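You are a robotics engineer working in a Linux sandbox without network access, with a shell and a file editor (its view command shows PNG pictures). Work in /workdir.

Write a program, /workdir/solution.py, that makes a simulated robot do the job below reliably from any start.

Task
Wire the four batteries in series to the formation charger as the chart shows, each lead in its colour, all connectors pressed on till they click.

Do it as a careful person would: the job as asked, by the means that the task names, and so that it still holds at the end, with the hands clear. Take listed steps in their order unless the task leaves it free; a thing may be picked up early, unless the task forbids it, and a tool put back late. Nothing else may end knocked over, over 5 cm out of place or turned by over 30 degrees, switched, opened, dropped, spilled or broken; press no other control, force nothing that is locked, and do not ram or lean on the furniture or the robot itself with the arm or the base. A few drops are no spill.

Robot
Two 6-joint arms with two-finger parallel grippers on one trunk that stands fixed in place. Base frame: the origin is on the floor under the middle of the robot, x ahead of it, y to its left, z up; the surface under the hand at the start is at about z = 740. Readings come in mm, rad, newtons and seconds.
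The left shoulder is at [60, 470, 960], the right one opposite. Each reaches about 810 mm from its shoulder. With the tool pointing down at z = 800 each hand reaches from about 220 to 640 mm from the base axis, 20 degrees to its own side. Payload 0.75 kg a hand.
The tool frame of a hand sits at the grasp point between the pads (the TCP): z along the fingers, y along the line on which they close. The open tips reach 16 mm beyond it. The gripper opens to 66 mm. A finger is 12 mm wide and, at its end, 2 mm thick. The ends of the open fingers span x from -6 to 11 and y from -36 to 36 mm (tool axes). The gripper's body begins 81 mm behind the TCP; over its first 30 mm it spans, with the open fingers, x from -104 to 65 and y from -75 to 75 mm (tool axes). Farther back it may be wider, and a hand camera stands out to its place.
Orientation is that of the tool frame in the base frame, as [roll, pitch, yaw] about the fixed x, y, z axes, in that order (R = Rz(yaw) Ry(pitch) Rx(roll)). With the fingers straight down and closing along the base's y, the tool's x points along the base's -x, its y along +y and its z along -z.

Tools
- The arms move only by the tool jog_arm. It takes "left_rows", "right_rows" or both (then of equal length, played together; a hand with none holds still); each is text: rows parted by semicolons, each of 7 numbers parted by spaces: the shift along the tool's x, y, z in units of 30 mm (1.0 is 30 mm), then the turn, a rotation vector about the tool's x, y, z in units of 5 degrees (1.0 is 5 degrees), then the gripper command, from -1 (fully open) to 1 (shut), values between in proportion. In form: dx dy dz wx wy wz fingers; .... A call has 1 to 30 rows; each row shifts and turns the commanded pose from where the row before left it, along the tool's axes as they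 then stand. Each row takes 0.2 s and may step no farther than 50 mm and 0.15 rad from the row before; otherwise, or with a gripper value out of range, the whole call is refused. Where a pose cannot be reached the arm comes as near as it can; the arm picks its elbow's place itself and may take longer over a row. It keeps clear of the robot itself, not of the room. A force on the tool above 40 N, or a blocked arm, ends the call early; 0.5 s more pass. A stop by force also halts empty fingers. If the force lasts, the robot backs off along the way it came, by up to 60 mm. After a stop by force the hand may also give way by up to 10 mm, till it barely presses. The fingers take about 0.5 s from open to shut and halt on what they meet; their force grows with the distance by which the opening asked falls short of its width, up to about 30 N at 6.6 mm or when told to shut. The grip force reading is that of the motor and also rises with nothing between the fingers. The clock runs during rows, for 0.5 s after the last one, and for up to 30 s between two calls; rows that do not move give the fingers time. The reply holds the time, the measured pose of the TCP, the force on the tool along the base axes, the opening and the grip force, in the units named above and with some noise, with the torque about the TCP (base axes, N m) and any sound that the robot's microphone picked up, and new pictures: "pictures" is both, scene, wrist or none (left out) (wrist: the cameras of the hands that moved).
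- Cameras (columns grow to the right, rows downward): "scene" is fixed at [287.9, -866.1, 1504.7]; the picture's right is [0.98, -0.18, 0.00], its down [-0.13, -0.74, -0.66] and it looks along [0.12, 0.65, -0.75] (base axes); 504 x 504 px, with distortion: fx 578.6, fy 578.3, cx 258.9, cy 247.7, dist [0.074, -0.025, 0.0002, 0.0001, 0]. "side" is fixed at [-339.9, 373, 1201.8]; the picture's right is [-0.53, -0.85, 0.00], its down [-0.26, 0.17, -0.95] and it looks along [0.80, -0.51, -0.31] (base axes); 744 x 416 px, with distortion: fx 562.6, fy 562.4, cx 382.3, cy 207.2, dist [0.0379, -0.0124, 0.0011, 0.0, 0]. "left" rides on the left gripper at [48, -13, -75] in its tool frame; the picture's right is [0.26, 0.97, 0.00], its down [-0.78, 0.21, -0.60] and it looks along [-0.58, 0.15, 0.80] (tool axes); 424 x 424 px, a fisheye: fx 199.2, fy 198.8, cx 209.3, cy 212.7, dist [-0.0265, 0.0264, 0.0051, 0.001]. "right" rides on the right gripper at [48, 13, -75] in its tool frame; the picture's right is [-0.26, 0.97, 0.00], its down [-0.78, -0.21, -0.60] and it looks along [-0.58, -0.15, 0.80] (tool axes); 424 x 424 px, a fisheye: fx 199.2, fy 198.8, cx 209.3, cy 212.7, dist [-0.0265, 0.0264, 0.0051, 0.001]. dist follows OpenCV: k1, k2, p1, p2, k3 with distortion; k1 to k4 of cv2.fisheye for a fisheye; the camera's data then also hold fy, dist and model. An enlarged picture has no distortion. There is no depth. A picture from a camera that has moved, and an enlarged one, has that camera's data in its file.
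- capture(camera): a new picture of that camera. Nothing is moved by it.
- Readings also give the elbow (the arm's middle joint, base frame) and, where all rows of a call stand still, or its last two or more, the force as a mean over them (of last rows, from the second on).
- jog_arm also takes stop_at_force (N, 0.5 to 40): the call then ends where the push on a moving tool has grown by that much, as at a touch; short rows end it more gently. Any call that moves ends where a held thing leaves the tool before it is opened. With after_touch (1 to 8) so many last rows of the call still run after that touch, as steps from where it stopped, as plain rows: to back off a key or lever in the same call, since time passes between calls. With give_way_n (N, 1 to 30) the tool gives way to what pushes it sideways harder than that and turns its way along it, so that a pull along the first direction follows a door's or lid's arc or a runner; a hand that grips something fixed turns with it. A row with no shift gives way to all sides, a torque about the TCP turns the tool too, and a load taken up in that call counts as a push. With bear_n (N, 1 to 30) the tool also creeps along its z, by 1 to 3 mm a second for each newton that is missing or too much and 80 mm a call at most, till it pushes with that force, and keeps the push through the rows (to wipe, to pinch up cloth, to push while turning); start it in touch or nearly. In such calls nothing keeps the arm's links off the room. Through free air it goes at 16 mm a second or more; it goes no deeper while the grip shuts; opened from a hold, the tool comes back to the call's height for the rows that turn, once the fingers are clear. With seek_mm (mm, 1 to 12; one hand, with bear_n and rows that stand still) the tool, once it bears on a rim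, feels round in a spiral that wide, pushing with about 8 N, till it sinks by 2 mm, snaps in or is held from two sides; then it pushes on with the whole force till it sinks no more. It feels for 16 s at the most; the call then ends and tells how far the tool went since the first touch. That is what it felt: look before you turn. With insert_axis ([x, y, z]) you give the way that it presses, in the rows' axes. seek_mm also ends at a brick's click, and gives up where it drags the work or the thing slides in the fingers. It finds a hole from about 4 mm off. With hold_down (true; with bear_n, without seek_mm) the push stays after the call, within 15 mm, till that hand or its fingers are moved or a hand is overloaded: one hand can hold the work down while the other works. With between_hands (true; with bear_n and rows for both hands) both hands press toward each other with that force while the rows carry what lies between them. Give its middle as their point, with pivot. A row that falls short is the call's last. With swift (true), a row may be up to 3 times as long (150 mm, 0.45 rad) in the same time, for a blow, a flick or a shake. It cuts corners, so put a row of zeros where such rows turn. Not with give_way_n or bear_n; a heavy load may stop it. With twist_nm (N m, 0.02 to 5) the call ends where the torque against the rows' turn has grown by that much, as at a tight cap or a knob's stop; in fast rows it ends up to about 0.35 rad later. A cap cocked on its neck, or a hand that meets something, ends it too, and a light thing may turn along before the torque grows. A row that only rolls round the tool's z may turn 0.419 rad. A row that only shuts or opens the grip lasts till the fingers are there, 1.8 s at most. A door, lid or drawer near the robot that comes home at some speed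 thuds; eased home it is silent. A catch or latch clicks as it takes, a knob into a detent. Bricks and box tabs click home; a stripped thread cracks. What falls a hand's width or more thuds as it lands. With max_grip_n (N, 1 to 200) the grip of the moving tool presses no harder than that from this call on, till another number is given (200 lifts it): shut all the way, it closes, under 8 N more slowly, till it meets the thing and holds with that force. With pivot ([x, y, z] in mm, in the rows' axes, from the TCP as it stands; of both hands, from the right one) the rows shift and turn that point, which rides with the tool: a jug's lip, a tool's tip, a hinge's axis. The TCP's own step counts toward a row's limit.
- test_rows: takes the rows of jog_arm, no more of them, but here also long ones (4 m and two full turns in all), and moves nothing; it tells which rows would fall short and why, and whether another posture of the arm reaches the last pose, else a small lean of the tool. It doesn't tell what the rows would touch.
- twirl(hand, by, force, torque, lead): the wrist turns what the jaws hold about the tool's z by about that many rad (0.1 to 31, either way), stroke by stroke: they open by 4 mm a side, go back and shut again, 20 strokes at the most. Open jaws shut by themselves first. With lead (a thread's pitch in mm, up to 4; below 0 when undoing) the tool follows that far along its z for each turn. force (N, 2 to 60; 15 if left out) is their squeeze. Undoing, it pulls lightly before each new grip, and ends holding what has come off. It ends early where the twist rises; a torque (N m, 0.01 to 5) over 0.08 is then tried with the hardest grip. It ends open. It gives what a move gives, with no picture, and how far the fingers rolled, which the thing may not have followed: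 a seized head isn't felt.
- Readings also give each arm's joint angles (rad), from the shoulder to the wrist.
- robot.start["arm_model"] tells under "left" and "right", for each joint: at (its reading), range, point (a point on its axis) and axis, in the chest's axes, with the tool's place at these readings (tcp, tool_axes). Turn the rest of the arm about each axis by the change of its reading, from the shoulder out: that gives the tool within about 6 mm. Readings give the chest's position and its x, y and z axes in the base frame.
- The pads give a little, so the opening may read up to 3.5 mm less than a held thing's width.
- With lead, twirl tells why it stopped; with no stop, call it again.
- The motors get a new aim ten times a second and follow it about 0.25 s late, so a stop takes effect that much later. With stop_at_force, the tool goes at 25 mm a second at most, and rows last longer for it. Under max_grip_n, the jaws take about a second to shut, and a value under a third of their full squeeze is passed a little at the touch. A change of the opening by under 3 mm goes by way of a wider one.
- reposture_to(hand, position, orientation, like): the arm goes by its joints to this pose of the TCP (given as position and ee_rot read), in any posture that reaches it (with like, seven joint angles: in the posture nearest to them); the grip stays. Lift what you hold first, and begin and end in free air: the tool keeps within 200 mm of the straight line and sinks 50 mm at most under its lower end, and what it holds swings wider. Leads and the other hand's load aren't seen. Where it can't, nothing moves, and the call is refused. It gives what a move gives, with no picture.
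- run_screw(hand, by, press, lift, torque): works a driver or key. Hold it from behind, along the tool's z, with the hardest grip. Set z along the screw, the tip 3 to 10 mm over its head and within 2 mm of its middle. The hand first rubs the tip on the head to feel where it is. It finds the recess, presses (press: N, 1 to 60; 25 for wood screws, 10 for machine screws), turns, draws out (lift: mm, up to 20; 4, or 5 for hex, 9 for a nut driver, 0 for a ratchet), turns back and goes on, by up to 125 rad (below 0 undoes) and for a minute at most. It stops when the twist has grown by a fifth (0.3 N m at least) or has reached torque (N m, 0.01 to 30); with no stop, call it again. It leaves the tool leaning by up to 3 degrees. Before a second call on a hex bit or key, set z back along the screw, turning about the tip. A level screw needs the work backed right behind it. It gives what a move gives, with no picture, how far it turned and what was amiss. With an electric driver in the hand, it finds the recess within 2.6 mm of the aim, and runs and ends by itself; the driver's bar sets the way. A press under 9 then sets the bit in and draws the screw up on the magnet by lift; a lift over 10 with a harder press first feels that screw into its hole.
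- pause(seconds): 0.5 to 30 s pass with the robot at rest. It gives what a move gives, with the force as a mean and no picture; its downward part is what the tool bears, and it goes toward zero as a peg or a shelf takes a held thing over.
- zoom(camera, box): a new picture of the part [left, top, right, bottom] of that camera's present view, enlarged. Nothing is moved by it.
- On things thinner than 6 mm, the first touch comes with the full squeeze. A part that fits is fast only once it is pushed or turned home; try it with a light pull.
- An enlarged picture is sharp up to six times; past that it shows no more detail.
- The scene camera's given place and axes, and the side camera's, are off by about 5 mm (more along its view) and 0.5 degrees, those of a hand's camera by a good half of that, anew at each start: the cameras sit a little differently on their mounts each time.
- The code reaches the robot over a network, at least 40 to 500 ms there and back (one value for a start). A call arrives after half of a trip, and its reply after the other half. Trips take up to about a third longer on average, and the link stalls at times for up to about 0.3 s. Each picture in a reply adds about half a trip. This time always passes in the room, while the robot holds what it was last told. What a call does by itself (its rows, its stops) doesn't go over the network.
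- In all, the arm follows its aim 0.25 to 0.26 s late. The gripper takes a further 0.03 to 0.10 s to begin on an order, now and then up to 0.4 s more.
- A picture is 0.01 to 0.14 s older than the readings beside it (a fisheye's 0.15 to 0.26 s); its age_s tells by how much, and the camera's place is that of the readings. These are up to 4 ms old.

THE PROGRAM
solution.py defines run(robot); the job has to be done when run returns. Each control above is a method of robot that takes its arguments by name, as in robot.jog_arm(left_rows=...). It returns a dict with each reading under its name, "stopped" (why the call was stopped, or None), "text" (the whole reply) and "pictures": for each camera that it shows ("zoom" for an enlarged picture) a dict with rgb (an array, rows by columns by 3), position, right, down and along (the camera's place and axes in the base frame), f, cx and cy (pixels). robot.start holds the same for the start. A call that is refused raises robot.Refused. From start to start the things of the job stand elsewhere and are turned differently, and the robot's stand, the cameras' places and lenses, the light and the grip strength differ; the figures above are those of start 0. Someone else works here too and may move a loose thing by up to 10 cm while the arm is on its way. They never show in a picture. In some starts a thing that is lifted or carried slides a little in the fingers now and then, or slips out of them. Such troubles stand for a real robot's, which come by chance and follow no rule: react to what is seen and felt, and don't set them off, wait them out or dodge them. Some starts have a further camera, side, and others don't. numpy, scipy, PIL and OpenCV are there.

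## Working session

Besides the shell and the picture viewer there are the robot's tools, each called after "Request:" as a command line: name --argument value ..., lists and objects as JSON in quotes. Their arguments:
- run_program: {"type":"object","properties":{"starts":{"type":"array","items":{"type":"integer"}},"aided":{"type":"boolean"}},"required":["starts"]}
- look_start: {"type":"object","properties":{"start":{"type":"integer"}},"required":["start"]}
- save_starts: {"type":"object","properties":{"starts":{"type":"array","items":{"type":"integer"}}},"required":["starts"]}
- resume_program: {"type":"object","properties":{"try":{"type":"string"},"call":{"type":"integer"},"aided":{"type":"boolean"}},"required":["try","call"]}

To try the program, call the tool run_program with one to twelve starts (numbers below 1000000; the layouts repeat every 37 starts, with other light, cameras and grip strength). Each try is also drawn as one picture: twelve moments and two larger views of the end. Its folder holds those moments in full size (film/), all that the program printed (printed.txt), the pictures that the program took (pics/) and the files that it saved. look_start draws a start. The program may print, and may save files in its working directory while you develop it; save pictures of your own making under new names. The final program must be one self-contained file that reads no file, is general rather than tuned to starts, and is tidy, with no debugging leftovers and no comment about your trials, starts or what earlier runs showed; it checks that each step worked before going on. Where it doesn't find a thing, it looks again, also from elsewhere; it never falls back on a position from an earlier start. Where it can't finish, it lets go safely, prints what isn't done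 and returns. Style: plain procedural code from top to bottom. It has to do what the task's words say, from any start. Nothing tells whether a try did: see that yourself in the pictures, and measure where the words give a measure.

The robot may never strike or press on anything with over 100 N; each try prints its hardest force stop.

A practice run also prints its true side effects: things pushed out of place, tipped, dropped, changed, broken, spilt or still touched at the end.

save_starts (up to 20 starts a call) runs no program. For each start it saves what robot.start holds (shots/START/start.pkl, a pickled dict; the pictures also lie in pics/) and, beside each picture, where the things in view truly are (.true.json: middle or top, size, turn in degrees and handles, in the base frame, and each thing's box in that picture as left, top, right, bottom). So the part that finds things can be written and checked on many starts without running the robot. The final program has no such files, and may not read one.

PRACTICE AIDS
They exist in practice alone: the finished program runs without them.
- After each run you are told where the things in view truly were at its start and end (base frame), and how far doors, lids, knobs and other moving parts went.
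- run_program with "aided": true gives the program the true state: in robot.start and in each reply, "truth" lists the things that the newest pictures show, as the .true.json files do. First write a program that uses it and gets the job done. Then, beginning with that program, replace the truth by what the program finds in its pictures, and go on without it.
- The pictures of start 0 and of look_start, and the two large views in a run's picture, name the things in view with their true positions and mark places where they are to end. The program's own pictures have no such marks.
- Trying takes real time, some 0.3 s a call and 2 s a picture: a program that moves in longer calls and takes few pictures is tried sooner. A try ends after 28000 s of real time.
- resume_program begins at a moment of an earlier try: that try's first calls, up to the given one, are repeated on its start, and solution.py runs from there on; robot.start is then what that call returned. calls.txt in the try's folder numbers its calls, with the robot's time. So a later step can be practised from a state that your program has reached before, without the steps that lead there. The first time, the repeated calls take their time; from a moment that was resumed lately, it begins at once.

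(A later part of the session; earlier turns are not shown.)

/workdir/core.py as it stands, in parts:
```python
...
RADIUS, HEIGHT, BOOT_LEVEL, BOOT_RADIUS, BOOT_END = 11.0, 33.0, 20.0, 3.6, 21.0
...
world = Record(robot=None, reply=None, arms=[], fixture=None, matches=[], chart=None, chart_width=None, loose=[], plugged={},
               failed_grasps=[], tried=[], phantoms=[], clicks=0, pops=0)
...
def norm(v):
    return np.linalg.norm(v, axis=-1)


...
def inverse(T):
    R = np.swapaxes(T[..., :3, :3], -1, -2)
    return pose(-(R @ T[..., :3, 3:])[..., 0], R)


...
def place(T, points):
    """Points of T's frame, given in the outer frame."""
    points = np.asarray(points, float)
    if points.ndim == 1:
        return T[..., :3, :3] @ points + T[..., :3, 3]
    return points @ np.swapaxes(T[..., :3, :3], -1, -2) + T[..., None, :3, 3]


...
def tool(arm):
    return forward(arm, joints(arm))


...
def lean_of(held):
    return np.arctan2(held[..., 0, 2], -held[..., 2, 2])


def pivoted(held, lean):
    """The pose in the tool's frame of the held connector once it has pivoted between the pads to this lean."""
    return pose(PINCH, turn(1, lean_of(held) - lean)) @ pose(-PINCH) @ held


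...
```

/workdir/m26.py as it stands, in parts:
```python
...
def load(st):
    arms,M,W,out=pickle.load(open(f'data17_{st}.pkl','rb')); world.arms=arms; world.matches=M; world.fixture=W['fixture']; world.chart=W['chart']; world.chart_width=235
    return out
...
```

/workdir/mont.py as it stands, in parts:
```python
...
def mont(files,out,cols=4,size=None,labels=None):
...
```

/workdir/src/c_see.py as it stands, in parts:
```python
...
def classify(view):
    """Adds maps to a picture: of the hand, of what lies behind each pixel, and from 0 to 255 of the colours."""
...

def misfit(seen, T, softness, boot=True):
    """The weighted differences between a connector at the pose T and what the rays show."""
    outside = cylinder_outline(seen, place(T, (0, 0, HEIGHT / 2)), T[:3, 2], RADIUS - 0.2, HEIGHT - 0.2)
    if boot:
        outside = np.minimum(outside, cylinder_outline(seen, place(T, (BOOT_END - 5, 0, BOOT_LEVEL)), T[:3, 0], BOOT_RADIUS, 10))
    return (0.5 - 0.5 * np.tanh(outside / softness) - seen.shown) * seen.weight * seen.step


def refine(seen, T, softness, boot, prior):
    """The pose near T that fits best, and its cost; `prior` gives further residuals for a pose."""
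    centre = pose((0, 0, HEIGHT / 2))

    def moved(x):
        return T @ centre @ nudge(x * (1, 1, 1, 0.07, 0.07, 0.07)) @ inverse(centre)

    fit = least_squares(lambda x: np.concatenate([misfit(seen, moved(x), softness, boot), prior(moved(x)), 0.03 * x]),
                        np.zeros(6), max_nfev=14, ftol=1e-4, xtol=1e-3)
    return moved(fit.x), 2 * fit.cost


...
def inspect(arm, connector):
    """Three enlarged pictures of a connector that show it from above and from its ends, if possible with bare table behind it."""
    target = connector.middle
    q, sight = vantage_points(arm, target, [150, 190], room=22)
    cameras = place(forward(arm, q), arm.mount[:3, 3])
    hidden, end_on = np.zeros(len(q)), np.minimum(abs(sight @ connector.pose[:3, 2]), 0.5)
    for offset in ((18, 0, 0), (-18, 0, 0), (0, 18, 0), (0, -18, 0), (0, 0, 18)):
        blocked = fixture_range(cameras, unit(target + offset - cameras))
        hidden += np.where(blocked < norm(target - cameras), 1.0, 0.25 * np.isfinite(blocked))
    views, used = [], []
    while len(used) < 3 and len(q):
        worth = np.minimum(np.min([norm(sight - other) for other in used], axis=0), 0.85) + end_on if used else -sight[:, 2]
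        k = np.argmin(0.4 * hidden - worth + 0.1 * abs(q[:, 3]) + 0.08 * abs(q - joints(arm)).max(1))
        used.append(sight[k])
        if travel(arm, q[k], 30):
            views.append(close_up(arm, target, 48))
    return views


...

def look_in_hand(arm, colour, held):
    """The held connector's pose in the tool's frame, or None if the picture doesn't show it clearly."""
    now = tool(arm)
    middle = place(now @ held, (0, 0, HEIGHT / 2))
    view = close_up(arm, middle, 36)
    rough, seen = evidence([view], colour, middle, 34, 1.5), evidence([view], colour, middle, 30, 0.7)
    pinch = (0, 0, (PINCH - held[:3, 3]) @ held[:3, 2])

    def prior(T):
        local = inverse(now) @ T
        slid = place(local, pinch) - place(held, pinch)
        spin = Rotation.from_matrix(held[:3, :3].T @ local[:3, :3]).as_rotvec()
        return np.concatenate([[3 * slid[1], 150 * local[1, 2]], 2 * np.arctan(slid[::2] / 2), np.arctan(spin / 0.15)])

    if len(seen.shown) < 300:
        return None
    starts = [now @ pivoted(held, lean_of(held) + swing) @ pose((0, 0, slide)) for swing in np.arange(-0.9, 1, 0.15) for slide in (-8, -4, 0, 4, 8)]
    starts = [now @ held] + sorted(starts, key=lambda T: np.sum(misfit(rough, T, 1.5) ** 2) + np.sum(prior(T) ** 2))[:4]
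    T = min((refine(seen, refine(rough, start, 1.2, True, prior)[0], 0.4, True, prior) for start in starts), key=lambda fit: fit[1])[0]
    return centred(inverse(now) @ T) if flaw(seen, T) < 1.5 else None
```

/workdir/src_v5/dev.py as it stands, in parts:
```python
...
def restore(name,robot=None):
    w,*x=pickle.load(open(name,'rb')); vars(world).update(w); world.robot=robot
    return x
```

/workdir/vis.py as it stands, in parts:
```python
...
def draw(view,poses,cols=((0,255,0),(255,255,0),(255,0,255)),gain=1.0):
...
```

```bash
cd /workdir; sed -n 131,344p /tmp/o.txt | grep -v -E "TimeoutError|^ |\] pivot lean|mouth moved.*XX" | sed -e 's/mouth moved \[[^]]*\]//' -e 's/ off [0-9.]*//' -e 's/now ([^)]*)//' | cut -c1-170
```

```text
[236s] plug charger- CLICKED 
[281s] take lean 57 s 30.2 around -45
[313s] plug D- CLICKED 
[369s] take lean -12 s 11.5 around -172
[401s] plug charger+ CLICKED 
[451s] take lean -112 s 6.1 around 76
[453s] pivot_plans 145 lean -63 s 6.1 around 76 at (-73.0,375.0,751.0) tilt 90 top@45 boot@-45/-14 
[464s] pivot end [1.2 1.8 2.8] [1.2 1.4 2. ] ang [ 0.1  0.2 -0.4] [-6.1, 2.1, 10.7] 20.5
[468s] look_in_hand lean -72 s 4.0 around 76   tilt 100 top@45 boot@-47/-14  err [-1.   0.5 -2.2] tilt 101 yaw -47.0 
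[524s] plug A+ CLICKED 
[589s] take lean -24 s 11.2 around 15
[591s] in_a_heap HEAP 
[619s] set_down done 
[684s] take lean 24 s 11.7 around -15
[719s] plug C- CLICKED 
== 105
[219s] take lean 100 s 5.9 around 113
[221s] pivot_plans 214 lean 44 s 5.9 around 113 at (47.0,385.0,751.0) tilt 90 top@60 boot@150/-23 
[232s] pivot end [3.1 1.7 3.9] [3.2 1.4 4. ] ang [-0.7 -0.2 -0.2] [-5.1, 0.9, 10.3] 20.5
[237s] look_in_hand lean 51 s 6.1 around 108   tilt 74 top@21 boot@106/-17  err [-1.1  1.   0.2] tilt 77 yaw 109.0 
[276s] plug charger- CLICKED 
[329s] take lean 80 s 4.9 around -113
[330s] pivot_plans 154 lean 44 s 4.9 around -113 at (67.0,375.0,751.0) tilt 90 top@60 boot@-30/-23 
[348s] pivot end [3.2 1.  6.4] [3.9 0.2 6.8] ang [-1.2 -1.6 -0.2] [-3.7, 1.8, 12.3] 20.6
[355s] look_in_hand lean 54 s 6.2 around -111   tilt 82 top@75 boot@-15/1  err [-1.5  0.2  1.6] tilt 85 yaw -15.0 
[382s] lower_on_post D- FAILED
[382s] plug D- OFF 
[385s] look_in_hand lean 57 s 5.9 around -109   tilt 27 top@-64 boot@-98/-23  err [-1.3  1.6  0.9] tilt 30 yaw -100.0 
[408s] lower_on_post D- FAILED
[408s] plug D- OFF 
[411s] look_in_hand lean 60 s 5.8 around -109   tilt 30 top@-23 boot@-66/-23  err [-1.8 -0.3  1.4] tilt 35 yaw -69.0 
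[436s] !! jog_arm stopped in row 6 (left hand): the force on the tool passed its limit at 42 N (the readings are from after the stop); the commanded pose is now the measu
[438s] settle 10.6 1.6 [ 4.2 -1.1 16.8] [ 3.9 -2.4 17.9] [ 4.1 -2.  17.6] [ 3.8 -2.8 17.5] [ 3.7 -2.6 17.2] [ 3.7 -3.8 18.4] F [0.1, -1.2, 1.8]
[438s] lower_on_post D- FAILED
[438s] plug D- OFF 
[441s] look_in_hand lean 43 s 7.4 around -108   tilt 16 top@-76 boot@-63/-16  err [-0.6  0.5  0.3] tilt 17 yaw -64.0 
[471s] lower_on_post D- FAILED
[471s] plug D- OFF 
[473s] look_in_hand lean 49 s 7.1 around -107   tilt 18 top@-170 boot@-163/-18  err [-0.8  1.2 -0.5] tilt 18 yaw -165.0 
[488s] set_down done 
[535s] take lean 44 s 30.0 around 52
[558s] settle 2.3 1.6 [ 1.1 -0.5  2.8] [ 1.2 -0.4  2.8] [1.2 0.1 3. ] [ 2.2 -0.5  2.8] [ 2.5 -0.5  2.8] [ 2.2 -0.2  2.7] F [0.5, 1.1, 13.1]
[578s] lower_on_post D- FAILED
[578s] plug D- OFF 
[581s] look_in_hand lean 49 s 30.7 around 55   tilt 6 top@-28 boot@102/4  err [-0.5  2.4  2.4] tilt 11 yaw 101.0 
[657s] plug D- UNCLICKED 
[694s] take lean -24 s 11.0 around 30
[699s] look_in_hand lean -6 s 10.8 around 30   tilt 17 top@-86 boot@60/14  err [ 1.  -1.1 -0.1] tilt 11 yaw 58.0 
[705s] set_down done 
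[705s] replug done D- cpu 6
== 106
[232s] take lean -12 s 10.9 around 157
[271s] plug charger- CLICKED 
[322s] take lean 70 s 5.4 around -105
[324s] pivot_plans 191 lean 44 s 5.4 around -105 at (57.0,375.0,751.0) tilt 90 top@45 boot@-45/-15 
[341s] pivot end [1.6 2.6 4.6] [2.4 1.3 3.9] ang [-0.4 -0.2 -0.7] [-4.3, 3.1, 11.3] 20.5
[346s] look_in_hand lean 56 s 4.4 around -105   tilt 78 top@5 boot@-81/-16  err [-2.6  1.2 -0.8] tilt 84 yaw -83.0 
[423s] plug D- CLICKED 
[489s] take lean 26 s 13.3 around -165
[524s] !! reposture_to stopped (left hand): the arm was blocked; the commanded pose is now the measured one None
[524s] plug charger+ CLICKED 
[524s] !! jog_arm stopped in row 1 (left hand): the force on the tool passed its limit at 40 N (the readings are from after the stop); the commanded pose is now the measu
[526s] travel FAILED 
[576s] take lean 90 s 5.9 around 105
[578s] pivot_plans 33 lean 44 s 5.9 around 105 at (-53.0,375.0,751.0) tilt 90 top@75 boot@165/-15 
[588s] pivot end [-1.1 -2.   3.6] [-0.9 -2.6  3.4] ang [ 0.3 -1.5 -0.4] [-3.2, 2.4, 9.0] 20.5
[595s] look_in_hand lean 53 s 3.6 around 107   tilt 78 top@74 boot@161/-15  err [-2.4 -1.8  0.7] tilt 80 yaw 161.0 
[609s] set_down done 
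[660s] take lean -80 s 4.2 around -75
[662s] pivot_plans 108 lean -57 s 4.2 around -75 at (-73.0,375.0,751.0) tilt 90 top@45 boot@135/-15 
[683s] pivot end [-1.6 -1.5  0.3] [-1.7 -2.  -0.9] ang [-0.3  0.8 -0.1] [-5.1, 1.7, 10.0] 20.5
[687s] look_in_hand lean -69 s 4.3 around -77   tilt 103 top@45 boot@138/-12  err [-3.2  0.9 -2.8] tilt 95 yaw 135.0 
[720s] plug A+ CLICKED 
== 107
[231s] take lean -23 s 13.8 around -166
[272s] plug charger- CLICKED 
[334s] take lean 90 s 8.0 around 113
[336s] pivot_plans 74 lean 44 s 8.0 around 113 at (-3.0,385.0,751.0) tilt 90 top@75 boot@165/-23 
[353s] pivot end [ 0.7 -3.2  3.4] [ 0.8 -3.4  3.4] ang [-0.1 -0.5 -0.1] [-1.4, -0.9, 9.6] 20.9
[359s] look_in_hand lean 46 s 7.6 around 109   tilt 73 top@91 boot@168/-38  err [-0.7 -1.5  0.7] tilt 75 yaw 170.0 
[390s] plug D- CLICKED 
[446s] take lean -12 s 28.9 around -172
[508s] settle 2.1 1.0 [-1.2  0.6  2.1] [-0.3 -0.3 -3.5] [-0.9  0.1 -4. ] [ 0.6 -1.1  3.5] [0.7 1.7 0.1] [0.6 0.1 4.5] [ 1.5 -1.2  5. ] [-1.   1.3 -4.7] F [2.5, -2.0, -1.8
[522s] plug charger+ CLICKED 
[576s] take FAILED 
[632s] take lean -90 s 5.1 around 90
[632s] !! jog_arm stopped in row 6 (left hand): the held thing left the tool; the commanded pose is now the measured one None
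[639s] lift FAILED 
[701s] take lean -100 s 5.3 around 90
[702s] pivot_plans 75 lean -70 s 5.3 around 90 at (-73.0,375.0,751.0) tilt 90 top@45 boot@-45/-0 
[713s] pivot end [ -8.5 -12.6   2. ] [ -9.1 -13.2   1.6] ang [-0.4  0.6  1.8] [-10.1, -6.9, 14.8] 21.7
[717s] look_in_hand lean -82 s 5.5 around 90   tilt 102 top@46 boot@-44/-0  err [-0.3  0.4 -3.1] tilt 102 yaw -44.0 
== 108
[210s] take lean -0 s 10.6 around 180
[247s] plug charger- CLICKED 
[299s] take lean 90 s 4.2 around 105
[300s] pivot_plans 105 lean 44 s 4.2 around 105 at (127.0,365.0,751.0) tilt 90 top@90 boot@180/-15 
[311s] pivot end [4.6 0.7 6.4] [4.7 0.5 7. ] ang [-0.1 -2.2  0.5] [-6.2, 1.3, 9.3] 20.3
[315s] look_in_hand lean 53 s 5.5 around 108   tilt 79 top@89 boot@175/-18  err [-1.2  0.4  2.2] tilt 83 yaw 177.0 
[359s] plug D- CLICKED 
[412s] take lean 12 s 10.7 around 157
[450s] plug charger+ CLICKED 
[500s] take lean 80 s 5.4 around 98
[502s] pivot_plans 84 lean 70 s 5.4 around 98 at (-73.0,375.0,751.0) tilt 90 top@60 boot@150/-8 
[510s] pivot end [ 0.3 -2.1  2.5] [ 0.7 -2.2  2.5] ang [ 0.6 -0.5 -0.2] [-8.6, 1.7, 18.6] 20.7
[513s] look_in_hand lean 56 s 2.4 around 131   tilt 76 top@59 boot@138/-39  err [-1.7 -1.8  0.2] tilt 76 yaw 140.0 
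[525s] set_down done 
[577s] take lean 80 s 8.1 around 112
[579s] pivot_plans 240 lean 70 s 8.1 around 112 at (-53.0,375.0,751.0) tilt 90 top@120 boot@-150/-8 
[588s] pivot end [ 0.3 -0.4  3.4] [ 0.4 -0.3  3.6] ang [-1.  -0.9 -0.1] [4.6, 0.1, 2.1] 20.7
[592s] look_in_hand lean 74 s 11.4 around 112   tilt 72 top@116 boot@-157/-9  err [ 0.  -0.6  1.4] tilt 77 yaw -155.0 
[621s] plug A+ CLICKED 
[705s] take lean -12 s 9.7 around 157
[741s] plug C- CLICKED 
== 109
[205s] !! jog_arm stopped in row 3 (left hand): the force on the tool passed its limit at 40 N (the readings are from after the stop); the commanded pose is now the measu
[211s] take FAILED 
[262s] take lean -24 s 28.9 around -157
[299s] plug charger+ CLICKED 
[344s] take lean -100 s 6.4 around 67
[346s] pivot_plans 163 lean -70 s 6.4 around 67 at (-53.0,375.0,751.0) tilt 90 top@-15 boot@-105/-8 
[355s] pivot end [2.1 0.1 2.8] [1.9 0.1 2.3] ang [-0.3 -0.2  0.3] [-5.4, 2.4, 8.5] 20.5
[358s] look_in_hand lean -78 s 6.2 around 68   tilt 97 top@-17 boot@-108/-9  err [-1.5  0.3 -1.7] tilt 97 yaw -106.0 
[399s] plug A+ CLICKED 
[457s] take lean 0 s 10.4 around -180
[497s] plug charger- CLICKED 
[548s] take lean -70 s 8.6 around -172
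[550s] pivot_plans 51 lean -51 s 8.6 around -172 at (17.0,365.0,751.0) tilt 90 top@45 boot@135/82 
[557s] pivot end [2.2 1.4 5.5] [2.5 1.3 5.5] ang [0.3 0.3 0. ] [-5.6, 1.0, 11.0] 20.5
[560s] look_in_hand lean -64 s 8.4 around -169   tilt 103 top@45 boot@86/73  err [-1.9  0.4  1.3] tilt 101 yaw 92.0 
[571s] set_down done 
[615s] take lean -90 s 8.8 around -165
[616s] pivot_plans 42 lean -51 s 8.8 around -165 at (67.0,375.0,751.0) tilt 90 top@135 boot@-135/75 
[634s] pivot end [ 4.2 -1.1  4.6] [ 4.3 -1.2  4.3] ang [ 0.3  0.9 -0.1] [2.7, -0.8, 12.5] 20.5
[637s] look_in_hand lean -61 s 7.2 around -165   tilt 101 top@135 boot@-171/72  err [0.3 0.6 0.7] tilt 99 yaw -168.0 
[670s] plug D- CLICKED 
[742s] take lean -12 s 11.3 around -173
== 110
[223s] take lean -25 s 10.3 around -172
[260s] plug charger- CLICKED 
[309s] take lean -80 s 7.5 around -179
[316s] lift FAILED 
[365s] take FAILED 
[408s] take lean 57 s 7.3 around 0
[409s] pivot_plans 106 lean 37 s 7.3 around 0 at (-13.0,375.0,751.0) tilt 90 top@75 boot@165/90 
[416s] pivot end [1.3 1.5 4. ] [1.5 1.2 3.8] ang [ 0.1 -0.8 -0.3] [-6.2, 1.2, 8.8] 20.8
[422s] look_in_hand lean 45 s 7.9 around 2   tilt 79 top@92 boot@-153/67  err [-1.2 -1.3 -0.3] tilt 81 yaw -157.0 
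[453s] plug D- CLICKED 
[508s] take lean 12 s 10.8 around 157
[540s] plug charger+ CLICKED 
[583s] take FAILED 
[626s] take lean 80 s 8.4 around -113
[628s] pivot_plans 168 lean 57 s 8.4 around -113 at (-73.0,375.0,751.0) tilt 90 top@45 boot@-45/-23 
[638s] pivot end [3.2 2.  3.5] [3.3 2.2 3.1] ang [-0.5 -0.2  0.3] [-3.4, 2.6, 9.3] 20.8
[643s] look_in_hand lean 61 s 11.1 around -129   tilt 71 top@45 boot@-30/-37  err [-1.9 -1.3 -0.5] tilt 75 yaw -30.0 
[677s] plug A+ CLICKED 
[756s] take lean -24 s 13.4 around -172
== 112
[250s] take lean 12 s 13.8 around -15
[291s] plug charger- CLICKED 
[357s] take FAILED 
[406s] take lean 90 s 5.0 around -98
[408s] pivot_plans 76 lean 51 s 5.0 around -98 at (57.0,375.0,751.0) tilt 90 top@75 boot@-15/-8 
[417s] pivot end [1.6 1.3 5. ] [ 2.  -0.2  3.3] ang [-0.5 -0.6  0.4] [-6.3, 0.6, 10.6] 20.6
[422s] look_in_hand lean 56 s 5.6 around -108   tilt 74 top@73 boot@-12/-17  err [-0.6  0.5  1.4] tilt 78 yaw -14.0 
[460s] plug D- CLICKED 
[586s] take lean 125 s 6.2 around -15
[588s] pivot_plans 252 lean 37 s 6.2 around -15 at (17.0,385.0,751.0) tilt 90 top@60 boot@-30/75 cpu 5
[608s] !! jog_arm None pop
[617s] pivot end [  2.9 -24.6   9.7] [  1.6 -25.3   9.1] ang [ 0.4 -1.1  2.1] [-1.2, -9.4, 12.0] 20.6
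[622s] look_in_hand lean 36 s 19.7 around -18   tilt 69 top@41 boot@-78/51  err [-3.  -2.2 -2.1] tilt 68 yaw -79.0 
[666s] plug charger+ CLICKED 
[740s] take lean 91 s 6.7 around -106
[742s] pivot_plans 75 lean 70 s 6.7 around -106 at (-73.0,375.0,751.0) tilt 90 top@75 boot@-15/-16 
```

```bash
cd /workdir; for s in 100 101 102 103; do grep -E "pivot end" runs/027_start$s/log.txt | cut -c1-30; done; ls runs/027_start101/pics | tail -30; cat mont.py
```

```text
[320s #145] pivot end [1.9 2.2
[537s #237] pivot end [ 1.3 -1
[304s #147] pivot end [ 1.7 -2
[377s #186] pivot end [6.9 7.1
[455s #228] pivot end [3.5 3.6
[721s #363] pivot end [ 1.1 -0
[325s #141] pivot end [3.1 0.7
[542s #241] pivot end [ 3.5 -1
[713s #301] pivot end [3.2 1.9
[297s #147] pivot end [4.  1.3
[535s #274] pivot end [ -1.1 -
[761s #368] pivot end [1.6 4.5
345_zoom.json
345_zoom.png
351_zoom.json
351_zoom.png
362_zoom.json
362_zoom.png
378_left.json
378_left.png
380_left.json
380_left.png
382_left.json
382_left.png
384_left.json
384_left.png
386_left.json
386_left.png
388_zoom.json
388_zoom.png
391_zoom.json
391_zoom.png
393_zoom.json
393_zoom.png
397_zoom.json
397_zoom.png
411_zoom.json
411_zoom.png
414_zoom.json
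414_zoom.png
417_zoom.json
417_zoom.png
import sys
from PIL import Image, ImageDraw
def mont(files,out,cols=4,size=None,labels=None):
    ims=[Image.open(f).convert('RGB') if isinstance(f,str) else Image.fromarray(f) for f in files]
    if size: ims=[im.resize((size,int(size*im.height/im.width)),Image.LANCZOS) for im in ims]
    w=max(i.width for i in ims); h=max(i.height for i in ims)
    rows=(len(ims)+cols-1)//cols
    M=Image.new('RGB',(w*min(cols,len(ims)),h*rows))
    for k,im in enumerate(ims):
        d=ImageDraw.Draw(im)
        lab=labels[k] if labels else (files[k].split('/')[-1] if isinstance(files[k],str) else str(k))
        d.rectangle([0,0,6*len(lab)+4,12],fill=(0,0,0)); d.text((2,0),lab,fill=(255,255,0))
        M.paste(im,((k%cols)*w,(k//cols)*h))
    M.save(out)
if __name__=='__main__':
    mont(sys.argv[4:],sys.argv[1],int(sys.argv[2]),int(sys.argv[3]) or None)
```

```bash
cd /workdir; ./lg.sh 027 102 300 640 | cut -c1-420; cat lg.sh; ls runs/027_start102/pics | grep zoom.png | tr '\n' ' '; head -5 runs/027_start102/calls.txt
```

```text
[304s #128] last_look [ 0.2 -0.3 -0.2] 
[315s #136] grip 0 -> 20.8 
[315s #136] take lean 80 s 5.5 off 1.2 around -105 q [ 0.37  0.81  1.36 -0.16  0.66 -0.77] 
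[317s #137] pivot_plans 28 lean 51 s 5.5 off 1.2 around -105 at (107.0,365.0,751.0) tilt 90 top@90 boot@-0/-15 
[322s #139] bring_down True [0.3 0.4 2.8]
[325s #141] pivot end [3.1 0.7 6.3] [2.7 0.5 6.4] ang [-0.1 -1.8  0. ] [-3.3, 0.4, 10.3] 20.5
[329s #145] look_in_hand lean 61 s 5.5 off 0.7 around -108 mouth moved [-0.2  0.  -0.4] now (136.5,333.9,788.1) tilt 103 top@90 boot@-4/-18 | true [137. 334. 788.] err [-0.5 -0.1  0.1] tilt 106 yaw -4.0 
[329s #145] pivot lean 61 s 5.5 off 0.7 around -108 
[355s #158] lower_on_post D- FAILED q [ 0.99  0.85  1.23 -1.37  0.8  -1.3 ] (61.8,118.2,880.5) tilt 1 top@143 boot@-76/1 | true [ 62. 118. 882.] err [-0.2  0.2 -1.5] tilt 3 yaw -77.0
      (-0.8,-1.0,855.0)(-1.0,-2.5,853.9)(-1.3,0.5,843.8)(-1.9,-0.4,845.6)(-2.0,-1.2,846.5)(-1.6,1.7,846.8)(-2.0,-1.9,846.4)(-1.3,0.7,845.6)(-1.1,-2.6,861.8) END [ -1.1  -2.6 861.8]   sank[' [0.8, 1.3, -3.1]']
[355s #158] plug D- OFF 
[358s #160] look_in_hand lean 61 s 4.6 off 0.5 around -108 mouth moved [ 0.9 -0.  -0.3] now (91.1,153.6,876.8) tilt 26 top@-60 boot@-101/-20 | true [ 92. 153. 878.] err [-0.9  0.6 -1.2] tilt 29 yaw -103.0 
[385s #170] lower_on_post D- FAILED q [ 0.98  0.84  1.25 -1.35  0.79 -1.32] (62.6,124.8,876.7) tilt 0 top@-68 boot@-75/-0 | true [ 63. 125. 878.] err [-0.4 -0.2 -1.3] tilt 4 yaw -78.0
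      (-0.7,-0.3,856.0)(-0.9,-1.3,850.3)(-1.4,-1.4,848.6)(-1.1,-0.6,845.9)(-4.9,11.3,844.9)(-5.2,12.0,849.2)(-4.5,11.9,856.1) END [ -4.5  11.9 856.1]  None[' [-1.2, 12.1, -0.9]']
[385s #170] plug D- OFF 
[388s #172] look_in_hand lean 60 s 4.6 off 0.9 around -109 mouth moved [-0.2  0.  -0.3] now (89.5,171.2,884.6) tilt 25 top@-30 boot@-67/-21 | true [ 91. 171. 885.] err [-1.5  0.2 -0.4] tilt 29 yaw -70.0 
[403s #178] resume lead [ 10.  38.  21.  11.   3. -69.] q [ 0.97  0.84  1.24 -1.33  0.78 -1.31] 
[409s #182] resume lead [ 0. 58. 18. 12.  7. 11.] q [ 0.97  0.84  1.24 -1.34  0.79 -1.32] 
[416s #186] resume lead [-5. 53. 25. 15.  7.  9.] q [ 0.97  0.84  1.24 -1.34  0.79 -1.3 ] 
[420s #188] settle 9.8 1.6 [ 2.8 -2.1 16.3] [ 2.3 -3.7 17.4] [ 2.1 -4.8 18.3] [ 2.3 -3.4 18. ] [ 2.1 -4.8 17.7] [ 2.1 -5.8 17.7] [ 2.5 -2.9 17.3] [ 2.  -4.5 17.6] F [-1.3, 2.4, 23.8]
[420s #188] lower_on_post D- FAILED q [ 0.97  0.85  1.22 -1.33  0.78 -1.32] (65.5,119.2,879.8) tilt 2 top@126 boot@-75/2 | true [ 67. 119. 881.] err [-1.5  0.2 -1.2] tilt 4 yaw -77.0
      (2.9,-2.8,863.0)(2.3,-2.8,863.5)(2.7,-2.4,862.5)(2.3,-3.7,863.4)(2.1,-4.8,864.3)(2.5,-3.1,863.7)(2.1,-4.8,863.7)(2.2,-5.8,863.7)(2.7,-2.6,863.3)(2.0,-4.5,863.6)(2.3,-4.4,862.9) END [  2.3  -4.4 862.9]  None[' [-1.2, 12.1, -0.9]']
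[420s #188] plug D- OFF 
[424s #190] resume lead [-63.  -0.  12.  -1.  10. -12.] q [ 0.87  0.81  1.16 -0.68  0.68 -2.51] 
[424s #191] look_in_hand lean 60 s 4.5 off 0.6 around -109 mouth moved [ 0.2 -0.   0.2] now (67.1,120.7,860.5) tilt 27 top@-68 boot@-104/-22 | true [ 68. 120. 861.] err [-0.9  0.7 -0.5] tilt 30 yaw -107.0 
[452s #201] lower_on_post D- FAILED q [ 0.97  0.84  1.25 -1.35  0.78 -1.32] (61.3,124.3,873.3) tilt 0 top@80 boot@-75/0 | true [ 62. 124. 874.] err [-0.7  0.3 -0.7] tilt 4 yaw -78.0
      (-0.4,-1.4,854.6)(-0.8,-1.4,851.5)(-0.9,-0.6,846.8)(-16.5,8.4,841.9)(-16.6,8.5,848.0)(-16.7,8.5,853.4)(-17.0,8.8,861.5) END [-17.    8.8 861.5]  None[' [-6.8, 13.7, -0.7]']
[452s #201] plug D- OFF 
[456s #203] look_in_hand lean 59 s 4.4 off 0.7 around -109 mouth moved [ 0.1 -0.  -0. ] now (114.7,139.4,880.0) tilt 25 top@-72 boot@-106/-22 | true [116. 139. 880.] err [-1.3  0.4  0. ] tilt 29 yaw -108.0 
[456s #203] resting_poses (107.0,375.0,753.3) tilt 89 top@75 boot@-15/-19 
[465s #205] bring_down True [ 1.  -0.5  2.5]
[472s #209] set_down done 
[490s #219] observe blue
      blu (106.1,370.5,751.9) tilt 86 top@80 boot@-10/3 flaw 0.14 -> (array([ 62., 220.]), 99.0, True)
      red (-90.0,363.4,750.7) tilt 91 top@-159 boot@112/56 flaw 0.18 -> (array([ 28., 354.]), 99.0, True)
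      red (28.3,354.0,756.1) tilt 2 top@-169 boot@44/2 flaw 0.22 -> (array([-90., 363.]), 99.0, True)
[490s #219] best_option 0.45+0.00 left [106. 371.] D- lean 80 s 5.5 around -105 PIVOT anchor [ 62. 220.] 
[511s #225] examine True (107.1,370.4,751.0) tilt 90 top@76 boot@-14/-10 flaw 0.28 views 3 | true [111. 370. 751.] err [-3.9  0.4  0. ] tilt 90 yaw -10.0 
[511s #225] best_option 1.68+0.00 left [107. 370.] D- lean 90 s 8.0 around -112 PIVOT anchor [ 62. 220.] 
[521s #229] last_look [1.7 0.3 0. ] 
[531s #236] grip 0 -> 20.8 
[531s #236] take lean 90 s 7.9 off 0.2 around -112 q [ 0.39  0.85  1.26 -0.03  0.82 -1.37] 
[533s #237] pivot_plans 71 lean 51 s 7.9 off 0.2 around -112 at (107.0,365.0,751.0) tilt 90 top@90 boot@0/-22 
[538s #239] bring_down True [0.3 0.6 2.6]
[542s #241] pivot end [ 3.5 -1.5  4.8] [ 3.3 -1.7  4.6] ang [-0.2 -1.   1.4] [3.4, -0.8, 8.3] 20.8
[548s #245] resume lead [ -4.  13. -86.  -5.  30.  21.] q [ 0.26  1.01  0.81  0.75  1.23 -1.59] 
[548s #246] look_in_hand lean 55 s 8.5 off 0.8 around -108 mouth moved [-0.5  0.   0.4] now (136.0,291.9,821.9) tilt 96 top@88 boot@-4/-17 | true [136. 291. 821.] err [-0.   0.9  0.9] tilt 101 yaw -5.0 
[548s #246] pivot lean 55 s 8.5 off 0.8 around -108 
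[579s #257] lower_on_post D- FAILED q [ 0.96  0.83  1.2  -1.15  0.79 -1.5 ] (61.9,124.1,872.0) tilt 0 top@-10 boot@-75/-0 | true [ 64. 124. 872.] err [-2.1  0.1 -0. ] tilt 6 yaw -78.0
      (-0.7,-0.2,853.3)(-0.2,-0.2,852.2)(0.3,2.1,846.6)(-0.5,-0.9,845.7)(-7.4,7.4,842.6)(-9.1,5.9,848.6)(-9.0,5.0,855.9) END [ -9.    5.  855.9]  None[' [-6.4, 11.3, -0.8]']
[579s #257] plug D- OFF 
[591s #260] look_in_hand lean 54 s 7.5 off 1.4 around -106 mouth moved [ 1.3 -0.  -0. ] now (119.8,247.8,879.0) tilt 5 top@80 boot@-124/4 | true [121. 246. 879.] err [-1.2  1.8 -0. ] tilt 3 yaw -126.0 
[619s #267] lower_on_post D-  q [ 0.97  0.84  1.16 -1.09  0.82 -1.53] (61.2,123.1,876.4) tilt 1 top@107 boot@-75/1 | true [ 63. 123. 876.] err [-1.8  0.1  0.4] tilt 6 yaw -76.0
      (-0.2,0.5,853.6)(-0.8,0.4,849.4)(0.1,-0.4,848.3) END [  0.    0.  830.5] CLICK  sank[' [-0.9, 0.4, -7.1]']
[624s #270] plug D- CLICKED 
#!/bin/bash
# compact log: lg.sh run start [from] [to]
awk -v a=${3:-0} -v b=${4:-99999} '/^\[[0-9]+s/{t=substr($1,2)+0} t>=a&&t<=b' runs/$1_start$2/log.txt | sed -e 's/it sank and bears again, or is held fro/sank/' -e 's/ off 0.0//' -e 's/ cpu [0-9]*$//'
104_zoom.png 106_zoom.png 108_zoom.png 113_zoom.png 126_zoom.png 148_zoom.png 150_zoom.png 153_zoom.png 158_zoom.png 173_zoom.png 176_zoom.png 180_zoom.png 193_zoom.png 195_zoom.png 206_zoom.png 208_zoom.png 227_zoom.png 229_zoom.png 240_zoom.png 260_zoom.png 262_zoom.png 264_zoom.png 268_zoom.png 282_zoom.png 286_zoom.png 290_zoom.png 302_zoom.png 305_zoom.png 326_zoom.png 328_zoom.png 330_zoom.png 334_zoom.png 347_zoom.png 350_zoom.png 355_zoom.png 1 0.9 s reposture_to
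2 4.0 s jog_arm
3 5.0 s reposture_to
4 7.3 s jog_arm
5 10.9 s jog_arm
```

```bash
cd /workdir; cat > pic_at.py <<'EOF'
import sys,glob,json,re,os
def pic(run,s,t,kind='zoom'):
    best=None
    for f in glob.glob(f'runs/{run}_start{s}/pics/*_{kind}.json'):
        j=json.load(open(f)); tt=j.get('time',j.get('t'))
        if tt is None: print(j); sys.exit()
        if best is None or abs(tt-t)<best[0]: best=(abs(tt-t),f[:-5]+'.png')
    return best[1]
if __name__=='__main__':
    from mont import mont
    L=[a.split(':') for a in sys.argv[2:]]
    mont([pic(sys.argv[1],int(a[0]),float(a[1]),*a[2:]) for a in L],'view/a.png',4,330,[':'.join(a) for a in L])
EOF
python3 pic_at.py 027 103:535 107:713 100:320 108:510; ./lg.sh 027 103 500 545 | cut -c1-250;  ./lg.sh 027 107 670 720 | cut -c1-250; grep -n " 53[0-9]\.[0-9] s" runs/027_start103/calls.txt
```

```text
{'position': [296.6, 238.6, 908.4], 'right': [0.6159, 0.4154, 0.6694], 'down': [0.1903, -0.903, 0.3853], 'along': [0.7645, -0.11, -0.6352], 'f': 655.7, 'cx': 219.4, 'cy': 536.1, 'age_s': 0.226}
[506s #258] examine True (-85.9,388.0,752.0) tilt 92 top@-17 boot@73/20 flaw 0.14 views 3 | true [-84. 388. 751.] err [-1.9  0.   1. ] tilt 90 yaw 73.0 
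[506s #258] best_option 1.60+0.00 left [-86. 388.] A+ lean 100 s 5.5 around 82 PIVOT anchor [-62. 220.] 
[515s #262] last_look [-0.3 -0.4  0.3] 
[524s #269] grip 0 -> 20.9 
[524s #269] take lean 100 s 6.6 off 1.1 around 83 q [ 0.65  0.47  2.05 -0.46  0.61 -2.43] 
[525s #270] pivot_plans 39 lean 70 s 6.6 off 1.1 around 83 at (-73.0,375.0,751.0) tilt 90 top@75 boot@165/7 
[531s #272] bring_down True [-4.4 -4.1  4.2]
[535s #274] pivot end [ -1.1 -13.7   6.4] [ -1.4 -14.1   6.1] ang [-0.4 -0.7  3.1] [0.3, -9.6, 15.5] 20.7
[541s #278] look_in_hand lean 72 s 6.9 off 0.3 around 89 mouth moved [0.2 0.  1.2] now (-134.4,259.7,826.2) tilt 92 top@75 boot@165/1 | true [-133.  262.  825.] err [-1.4 -2.3  1.2] tilt 100 yaw 163.0 
[541s #278] pivot lean 72 s 6.9 off 0.3 around 89 
[677s #317] examine True (-101.9,360.8,751.5) tilt 91 top@-20 boot@-110/13 flaw 0.05 views 3 | true [-101.  361.  751.] err [-0.9 -0.2  0.5] tilt 90 yaw -110.0 
[677s #317] best_option 1.71+0.00 left [-102.  361.] A+ lean -100 s 5.5 around 90 PIVOT anchor [-62. 220.] 
[688s #321] last_look [ 0.4 -0.2 -0.4] 
[701s #330] grip 0 -> 21.0 
[701s #330] take lean -100 s 5.3 off 0.6 around 90 q [ 0.53  0.55  1.89  0.37  0.55 -0.1 ] 
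[702s #331] pivot_plans 75 lean -70 s 5.3 off 0.6 around 90 at (-73.0,375.0,751.0) tilt 90 top@45 boot@-45/-0 
[709s #333] bring_down True [ -4.6 -10.2   7.4]
[713s #335] pivot end [ -8.5 -12.6   2. ] [ -9.1 -13.2   1.6] ang [-0.4  0.6  1.8] [-10.1, -6.9, 14.8] 21.7
[717s #339] look_in_hand lean -82 s 5.5 off 0.8 around 90 mouth moved [ 0.4  0.  -1.2] now (-75.3,374.4,784.9) tilt 102 top@46 boot@-44/-0 | true [-75. 374. 788.] err [-0.3  0.4 -3.1] tilt 102 yaw -44.0 
[717s #339] pivot lean -82 s 5.5 off 0.8 around 90 
272:272 531.3 s jog_arm
273:273 533.5 s jog_arm
274:274 535.0 s jog_arm
275:275 535.1 s zoom
276:276 537.0 s jog_arm
```

```bash
cd /workdir; cat > pic_at.py <<'EOF'
import sys,glob
def pic(run,s,t):
    calls=[l.split() for l in open(f'runs/{run}_start{s}/calls.txt')]
    Z=[float(c[1]) for c in calls if len(c)>3 and c[3]=='zoom']; F=sorted(glob.glob(f'runs/{run}_start{s}/pics/*_zoom.png'),key=lambda f:int(f.split('/')[-1].split('_')[0]))
    k=min(range(len(Z)),key=lambda k:abs(Z[k]-t)); return F[k-len(Z)]
if __name__=='__main__':
    from mont import mont
    L=[a.split(':') for a in sys.argv[2:]]
    mont([pic(sys.argv[1],int(a[0]),float(a[1])) for a in L],'view/a.png',4,330,[':'.join(a) for a in L])
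EOF
python3 pic_at.py 027 103:535 103:541 107:713 107:717 100:320 100:324 108:510 108:513
```

```text
(no output)
```

View /workdir/view/a.png

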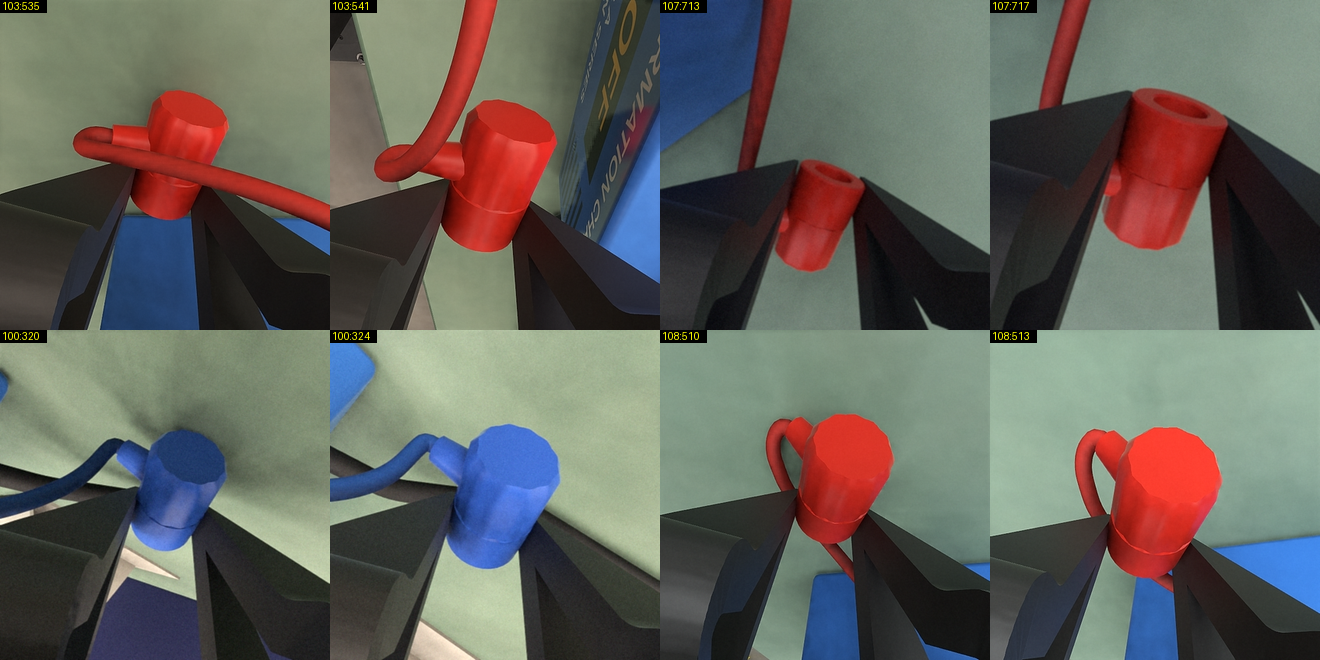

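```bash
cd /workdir; cat vis.py | head -30; cat > h1.py <<'EOF'
import sys,glob
exec(open('vis.py').read())
src=open('src/c_see.py').read(); src=src[src.index('def look_in_hand('):]
F=sorted(glob.glob('runs/027_start*/*_hand.pkl'))
DATA=[]
for f in F:
    v,col,h,r,T=restore(f); w=dict(vars(world)); classify(v); DATA.append((f,w,v,col,h,r,T))
def test(name,subs,verbose=False):
    s=src
    for a,b in subs:
        assert a in s,a; s=s.replace(a,b)
    exec(s,globals()); E=[]
    for f,w,v,col,h,r,T in DATA:
        vars(world).update(w); globals()['close_up']=lambda *a:v
        g=look_in_hand(v.arm,col,h)
        if g is None: print(f,'None'); continue
        P=tool(v.arm)@g; m=place(P,(0,0,16.5)); o=np.append(np.round((world.fixture[:2,3]-(25,0))/50)*50+(25,0),0); l=place(inverse(world.fixture),m)
        t=min(T,key=lambda t:norm(t['centre']-o-l)); e=tool(v.arm)[:3,:3].T@(l-(t['centre']-o))
        tilt=lambda g:np.degrees(np.arccos((tool(v.arm)@g)[2,2])); d=(tilt(pivoted(g,lean_of(g)+0.01))-tilt(g))/0.573
        E.append([*e,(tilt(g)-t['tilt'])/d if abs(d)>0.7 and t['tilt']>8 else np.nan,np.degrees(lean_of(g))])
        if verbose: print(f[5:],np.round(E[-1],1))
    E=np.array(E)
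    for sel in (E[:,4]>0,E[:,4]<0): print(name,sel.sum(),'mean',np.nanmean(E[sel,:4],0).round(1),'sd',np.nanstd(E[sel,:4],0).round(1),flush=True)
if __name__=='__main__':
    test('base',[])
    test('stiff',[("2 * np.arctan(slid[::2] / 2)","6 * np.arctan(slid[::2] / 3)")])
EOF
OMP_NUM_THREADS=1 timeout 550 python3 h1.py
```

```text
exec(open('/workdir/core.py').read()); exec(open('/workdir/src/dev.py').read())
from mont import mont
import glob
def draw(view,poses,cols=((0,255,0),(255,255,0),(255,0,255)),gain=1.0):
    im=np.clip(255*(view.rgb/255.)**(1/gain),0,255).astype(np.uint8).copy(); a=np.linspace(0,2*np.pi,25)
    for T,c in zip(poses,list(cols)*9):
        if T is None: continue
        for z,r in((0,11),(0,6),(33,11)):
            cv2.polylines(im,[project(view,place(T,np.column_stack([r*np.cos(a),r*np.sin(a),z+0*a]))).round().astype(np.int32)],False,c,1)
        cv2.polylines(im,[project(view,place(T,[(11,0,20),(21,0,20)])).round().astype(np.int32)],False,c,2)
    return im
base 36 mean [-1.  -0.6 -0.3 -4. ] sd [1.  0.7 1.5 2.5]
base 7 mean [ 0.2  0.7  1.3 -0.8] sd [0.9 1.2 1.6 3.9]
stiff 36 mean [-0.8 -0.6 -0.8 -4.4] sd [1.3 0.7 2.1 3.3]
stiff 7 mean [0.6 0.7 1.3 0.3] sd [1.1 1.2 1.5 5.9]
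```

```bash
cd /workdir; cat > h2.py <<'EOF'
exec(open('h1.py').read().split("if __name__")[0])
import sys
for dr,dh in eval(sys.argv[1]):
    m=open('src/c_see.py').read(); m=m[m.index('def misfit('):m.index('def refine(')].replace('RADIUS - 0.2, HEIGHT - 0.2',f'RADIUS + {dr}, HEIGHT + {dh}'); exec(m)
    test(f'{dr} {dh}',[])
EOF
export OMP_NUM_THREADS=1; (timeout 550 python3 h2.py "[(0,0),(0.2,0.2),(0.1,-0.4)]" & timeout 550 python3 h2.py "[(0.1,0.1),(0.3,0.3),(0.1,0.6)]"; wait)
```

```text
0.1 0.1 36 mean [-1.3 -0.6  0.3 -5.7] sd [1.  0.7 1.7 3. ]
0.1 0.1 7 mean [-0.1  0.7  2.  -1. ] sd [1.1 1.2 1.7 4.6]
0 0 36 mean [-1.2 -0.6  0.1 -5.1] sd [1.  0.7 1.6 2.8]
0 0 7 mean [ 0.   0.7  1.7 -0.9] sd [1.1 1.2 1.6 4.3]
0.2 0.2 36 mean [-1.5 -0.6  0.5 -6.1] sd [1.  0.7 1.7 3.2]
0.2 0.2 7 mean [-0.2  0.7  2.2 -1.2] sd [1.2 1.2 1.7 5. ]
0.3 0.3 36 mean [-1.6 -0.6  0.8 -6.6] sd [1.1 0.7 1.8 3.4]
0.3 0.3 7 mean [-0.3  0.7  2.4 -1.2] sd [1.3 1.2 1.8 5.4]
0.1 -0.4 36 mean [-1.2 -0.6  0.2 -4.7] sd [1.  0.7 1.5 2.9]
0.1 -0.4 7 mean [ 0.   0.7  1.6 -1.6] sd [1.1 1.2 1.7 4.5]
0.1 0.6 36 mean [-1.5 -0.6  0.4 -6.5] sd [1.  0.7 1.8 3.3]
0.1 0.6 7 mean [-0.2  0.7  2.3 -0.6] sd [1.3 1.2 1.6 5.3]
```

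```bash
cd /workdir; export OMP_NUM_THREADS=1; (timeout 550 python3 h2.py "[(-0.4,-0.8),(-0.4,-1.5)]" & timeout 550 python3 h2.py "[(-0.2,-1.2),(-0.6,-0.6)]"; wait); cat > h3.py <<'EOF'
exec(open('h1.py').read().split("if __name__")[0])
ims=[]
for f,w,v,col,h,r,T in DATA[:32:4]:
    vars(world).update(w); im=draw(v,[tool(v.arm)@r],gain=1.3); im[v.hand>0]=im[v.hand>0]//2+60; ims.append(im)
mont(ims,'view/a.png',4,400)
EOF
python3 h3.py
```

```text
-0.2 -1.2 36 mean [-0.7 -0.6 -0.4 -2.3] sd [1.  0.7 1.5 1.7]
-0.2 -1.2 7 mean [ 0.6  0.7  0.5 -1.8] sd [0.9 1.2 1.7 4.2]
-0.4 -0.8 36 mean [-0.7 -0.6 -0.6 -2.3] sd [1.  0.7 1.5 1.8]
-0.4 -0.8 7 mean [0.7 0.7 0.3 0.7] sd [0.7 1.2 1.4 1.6]
-0.6 -0.6 36 mean [-0.6 -0.6 -0.9 -1.9] sd [1.  0.7 1.5 2.1]
-0.6 -0.6 7 mean [0.8 0.7 0.2 1.3] sd [0.7 1.2 1.4 1.6]
-0.4 -1.5 36 mean [-0.5 -0.6 -0.8 -1.2] sd [1.  0.7 1.5 1.8]
-0.4 -1.5 7 mean [ 1.   0.7 -0.2  0.4] sd [0.7 1.2 1.5 1.7]
```

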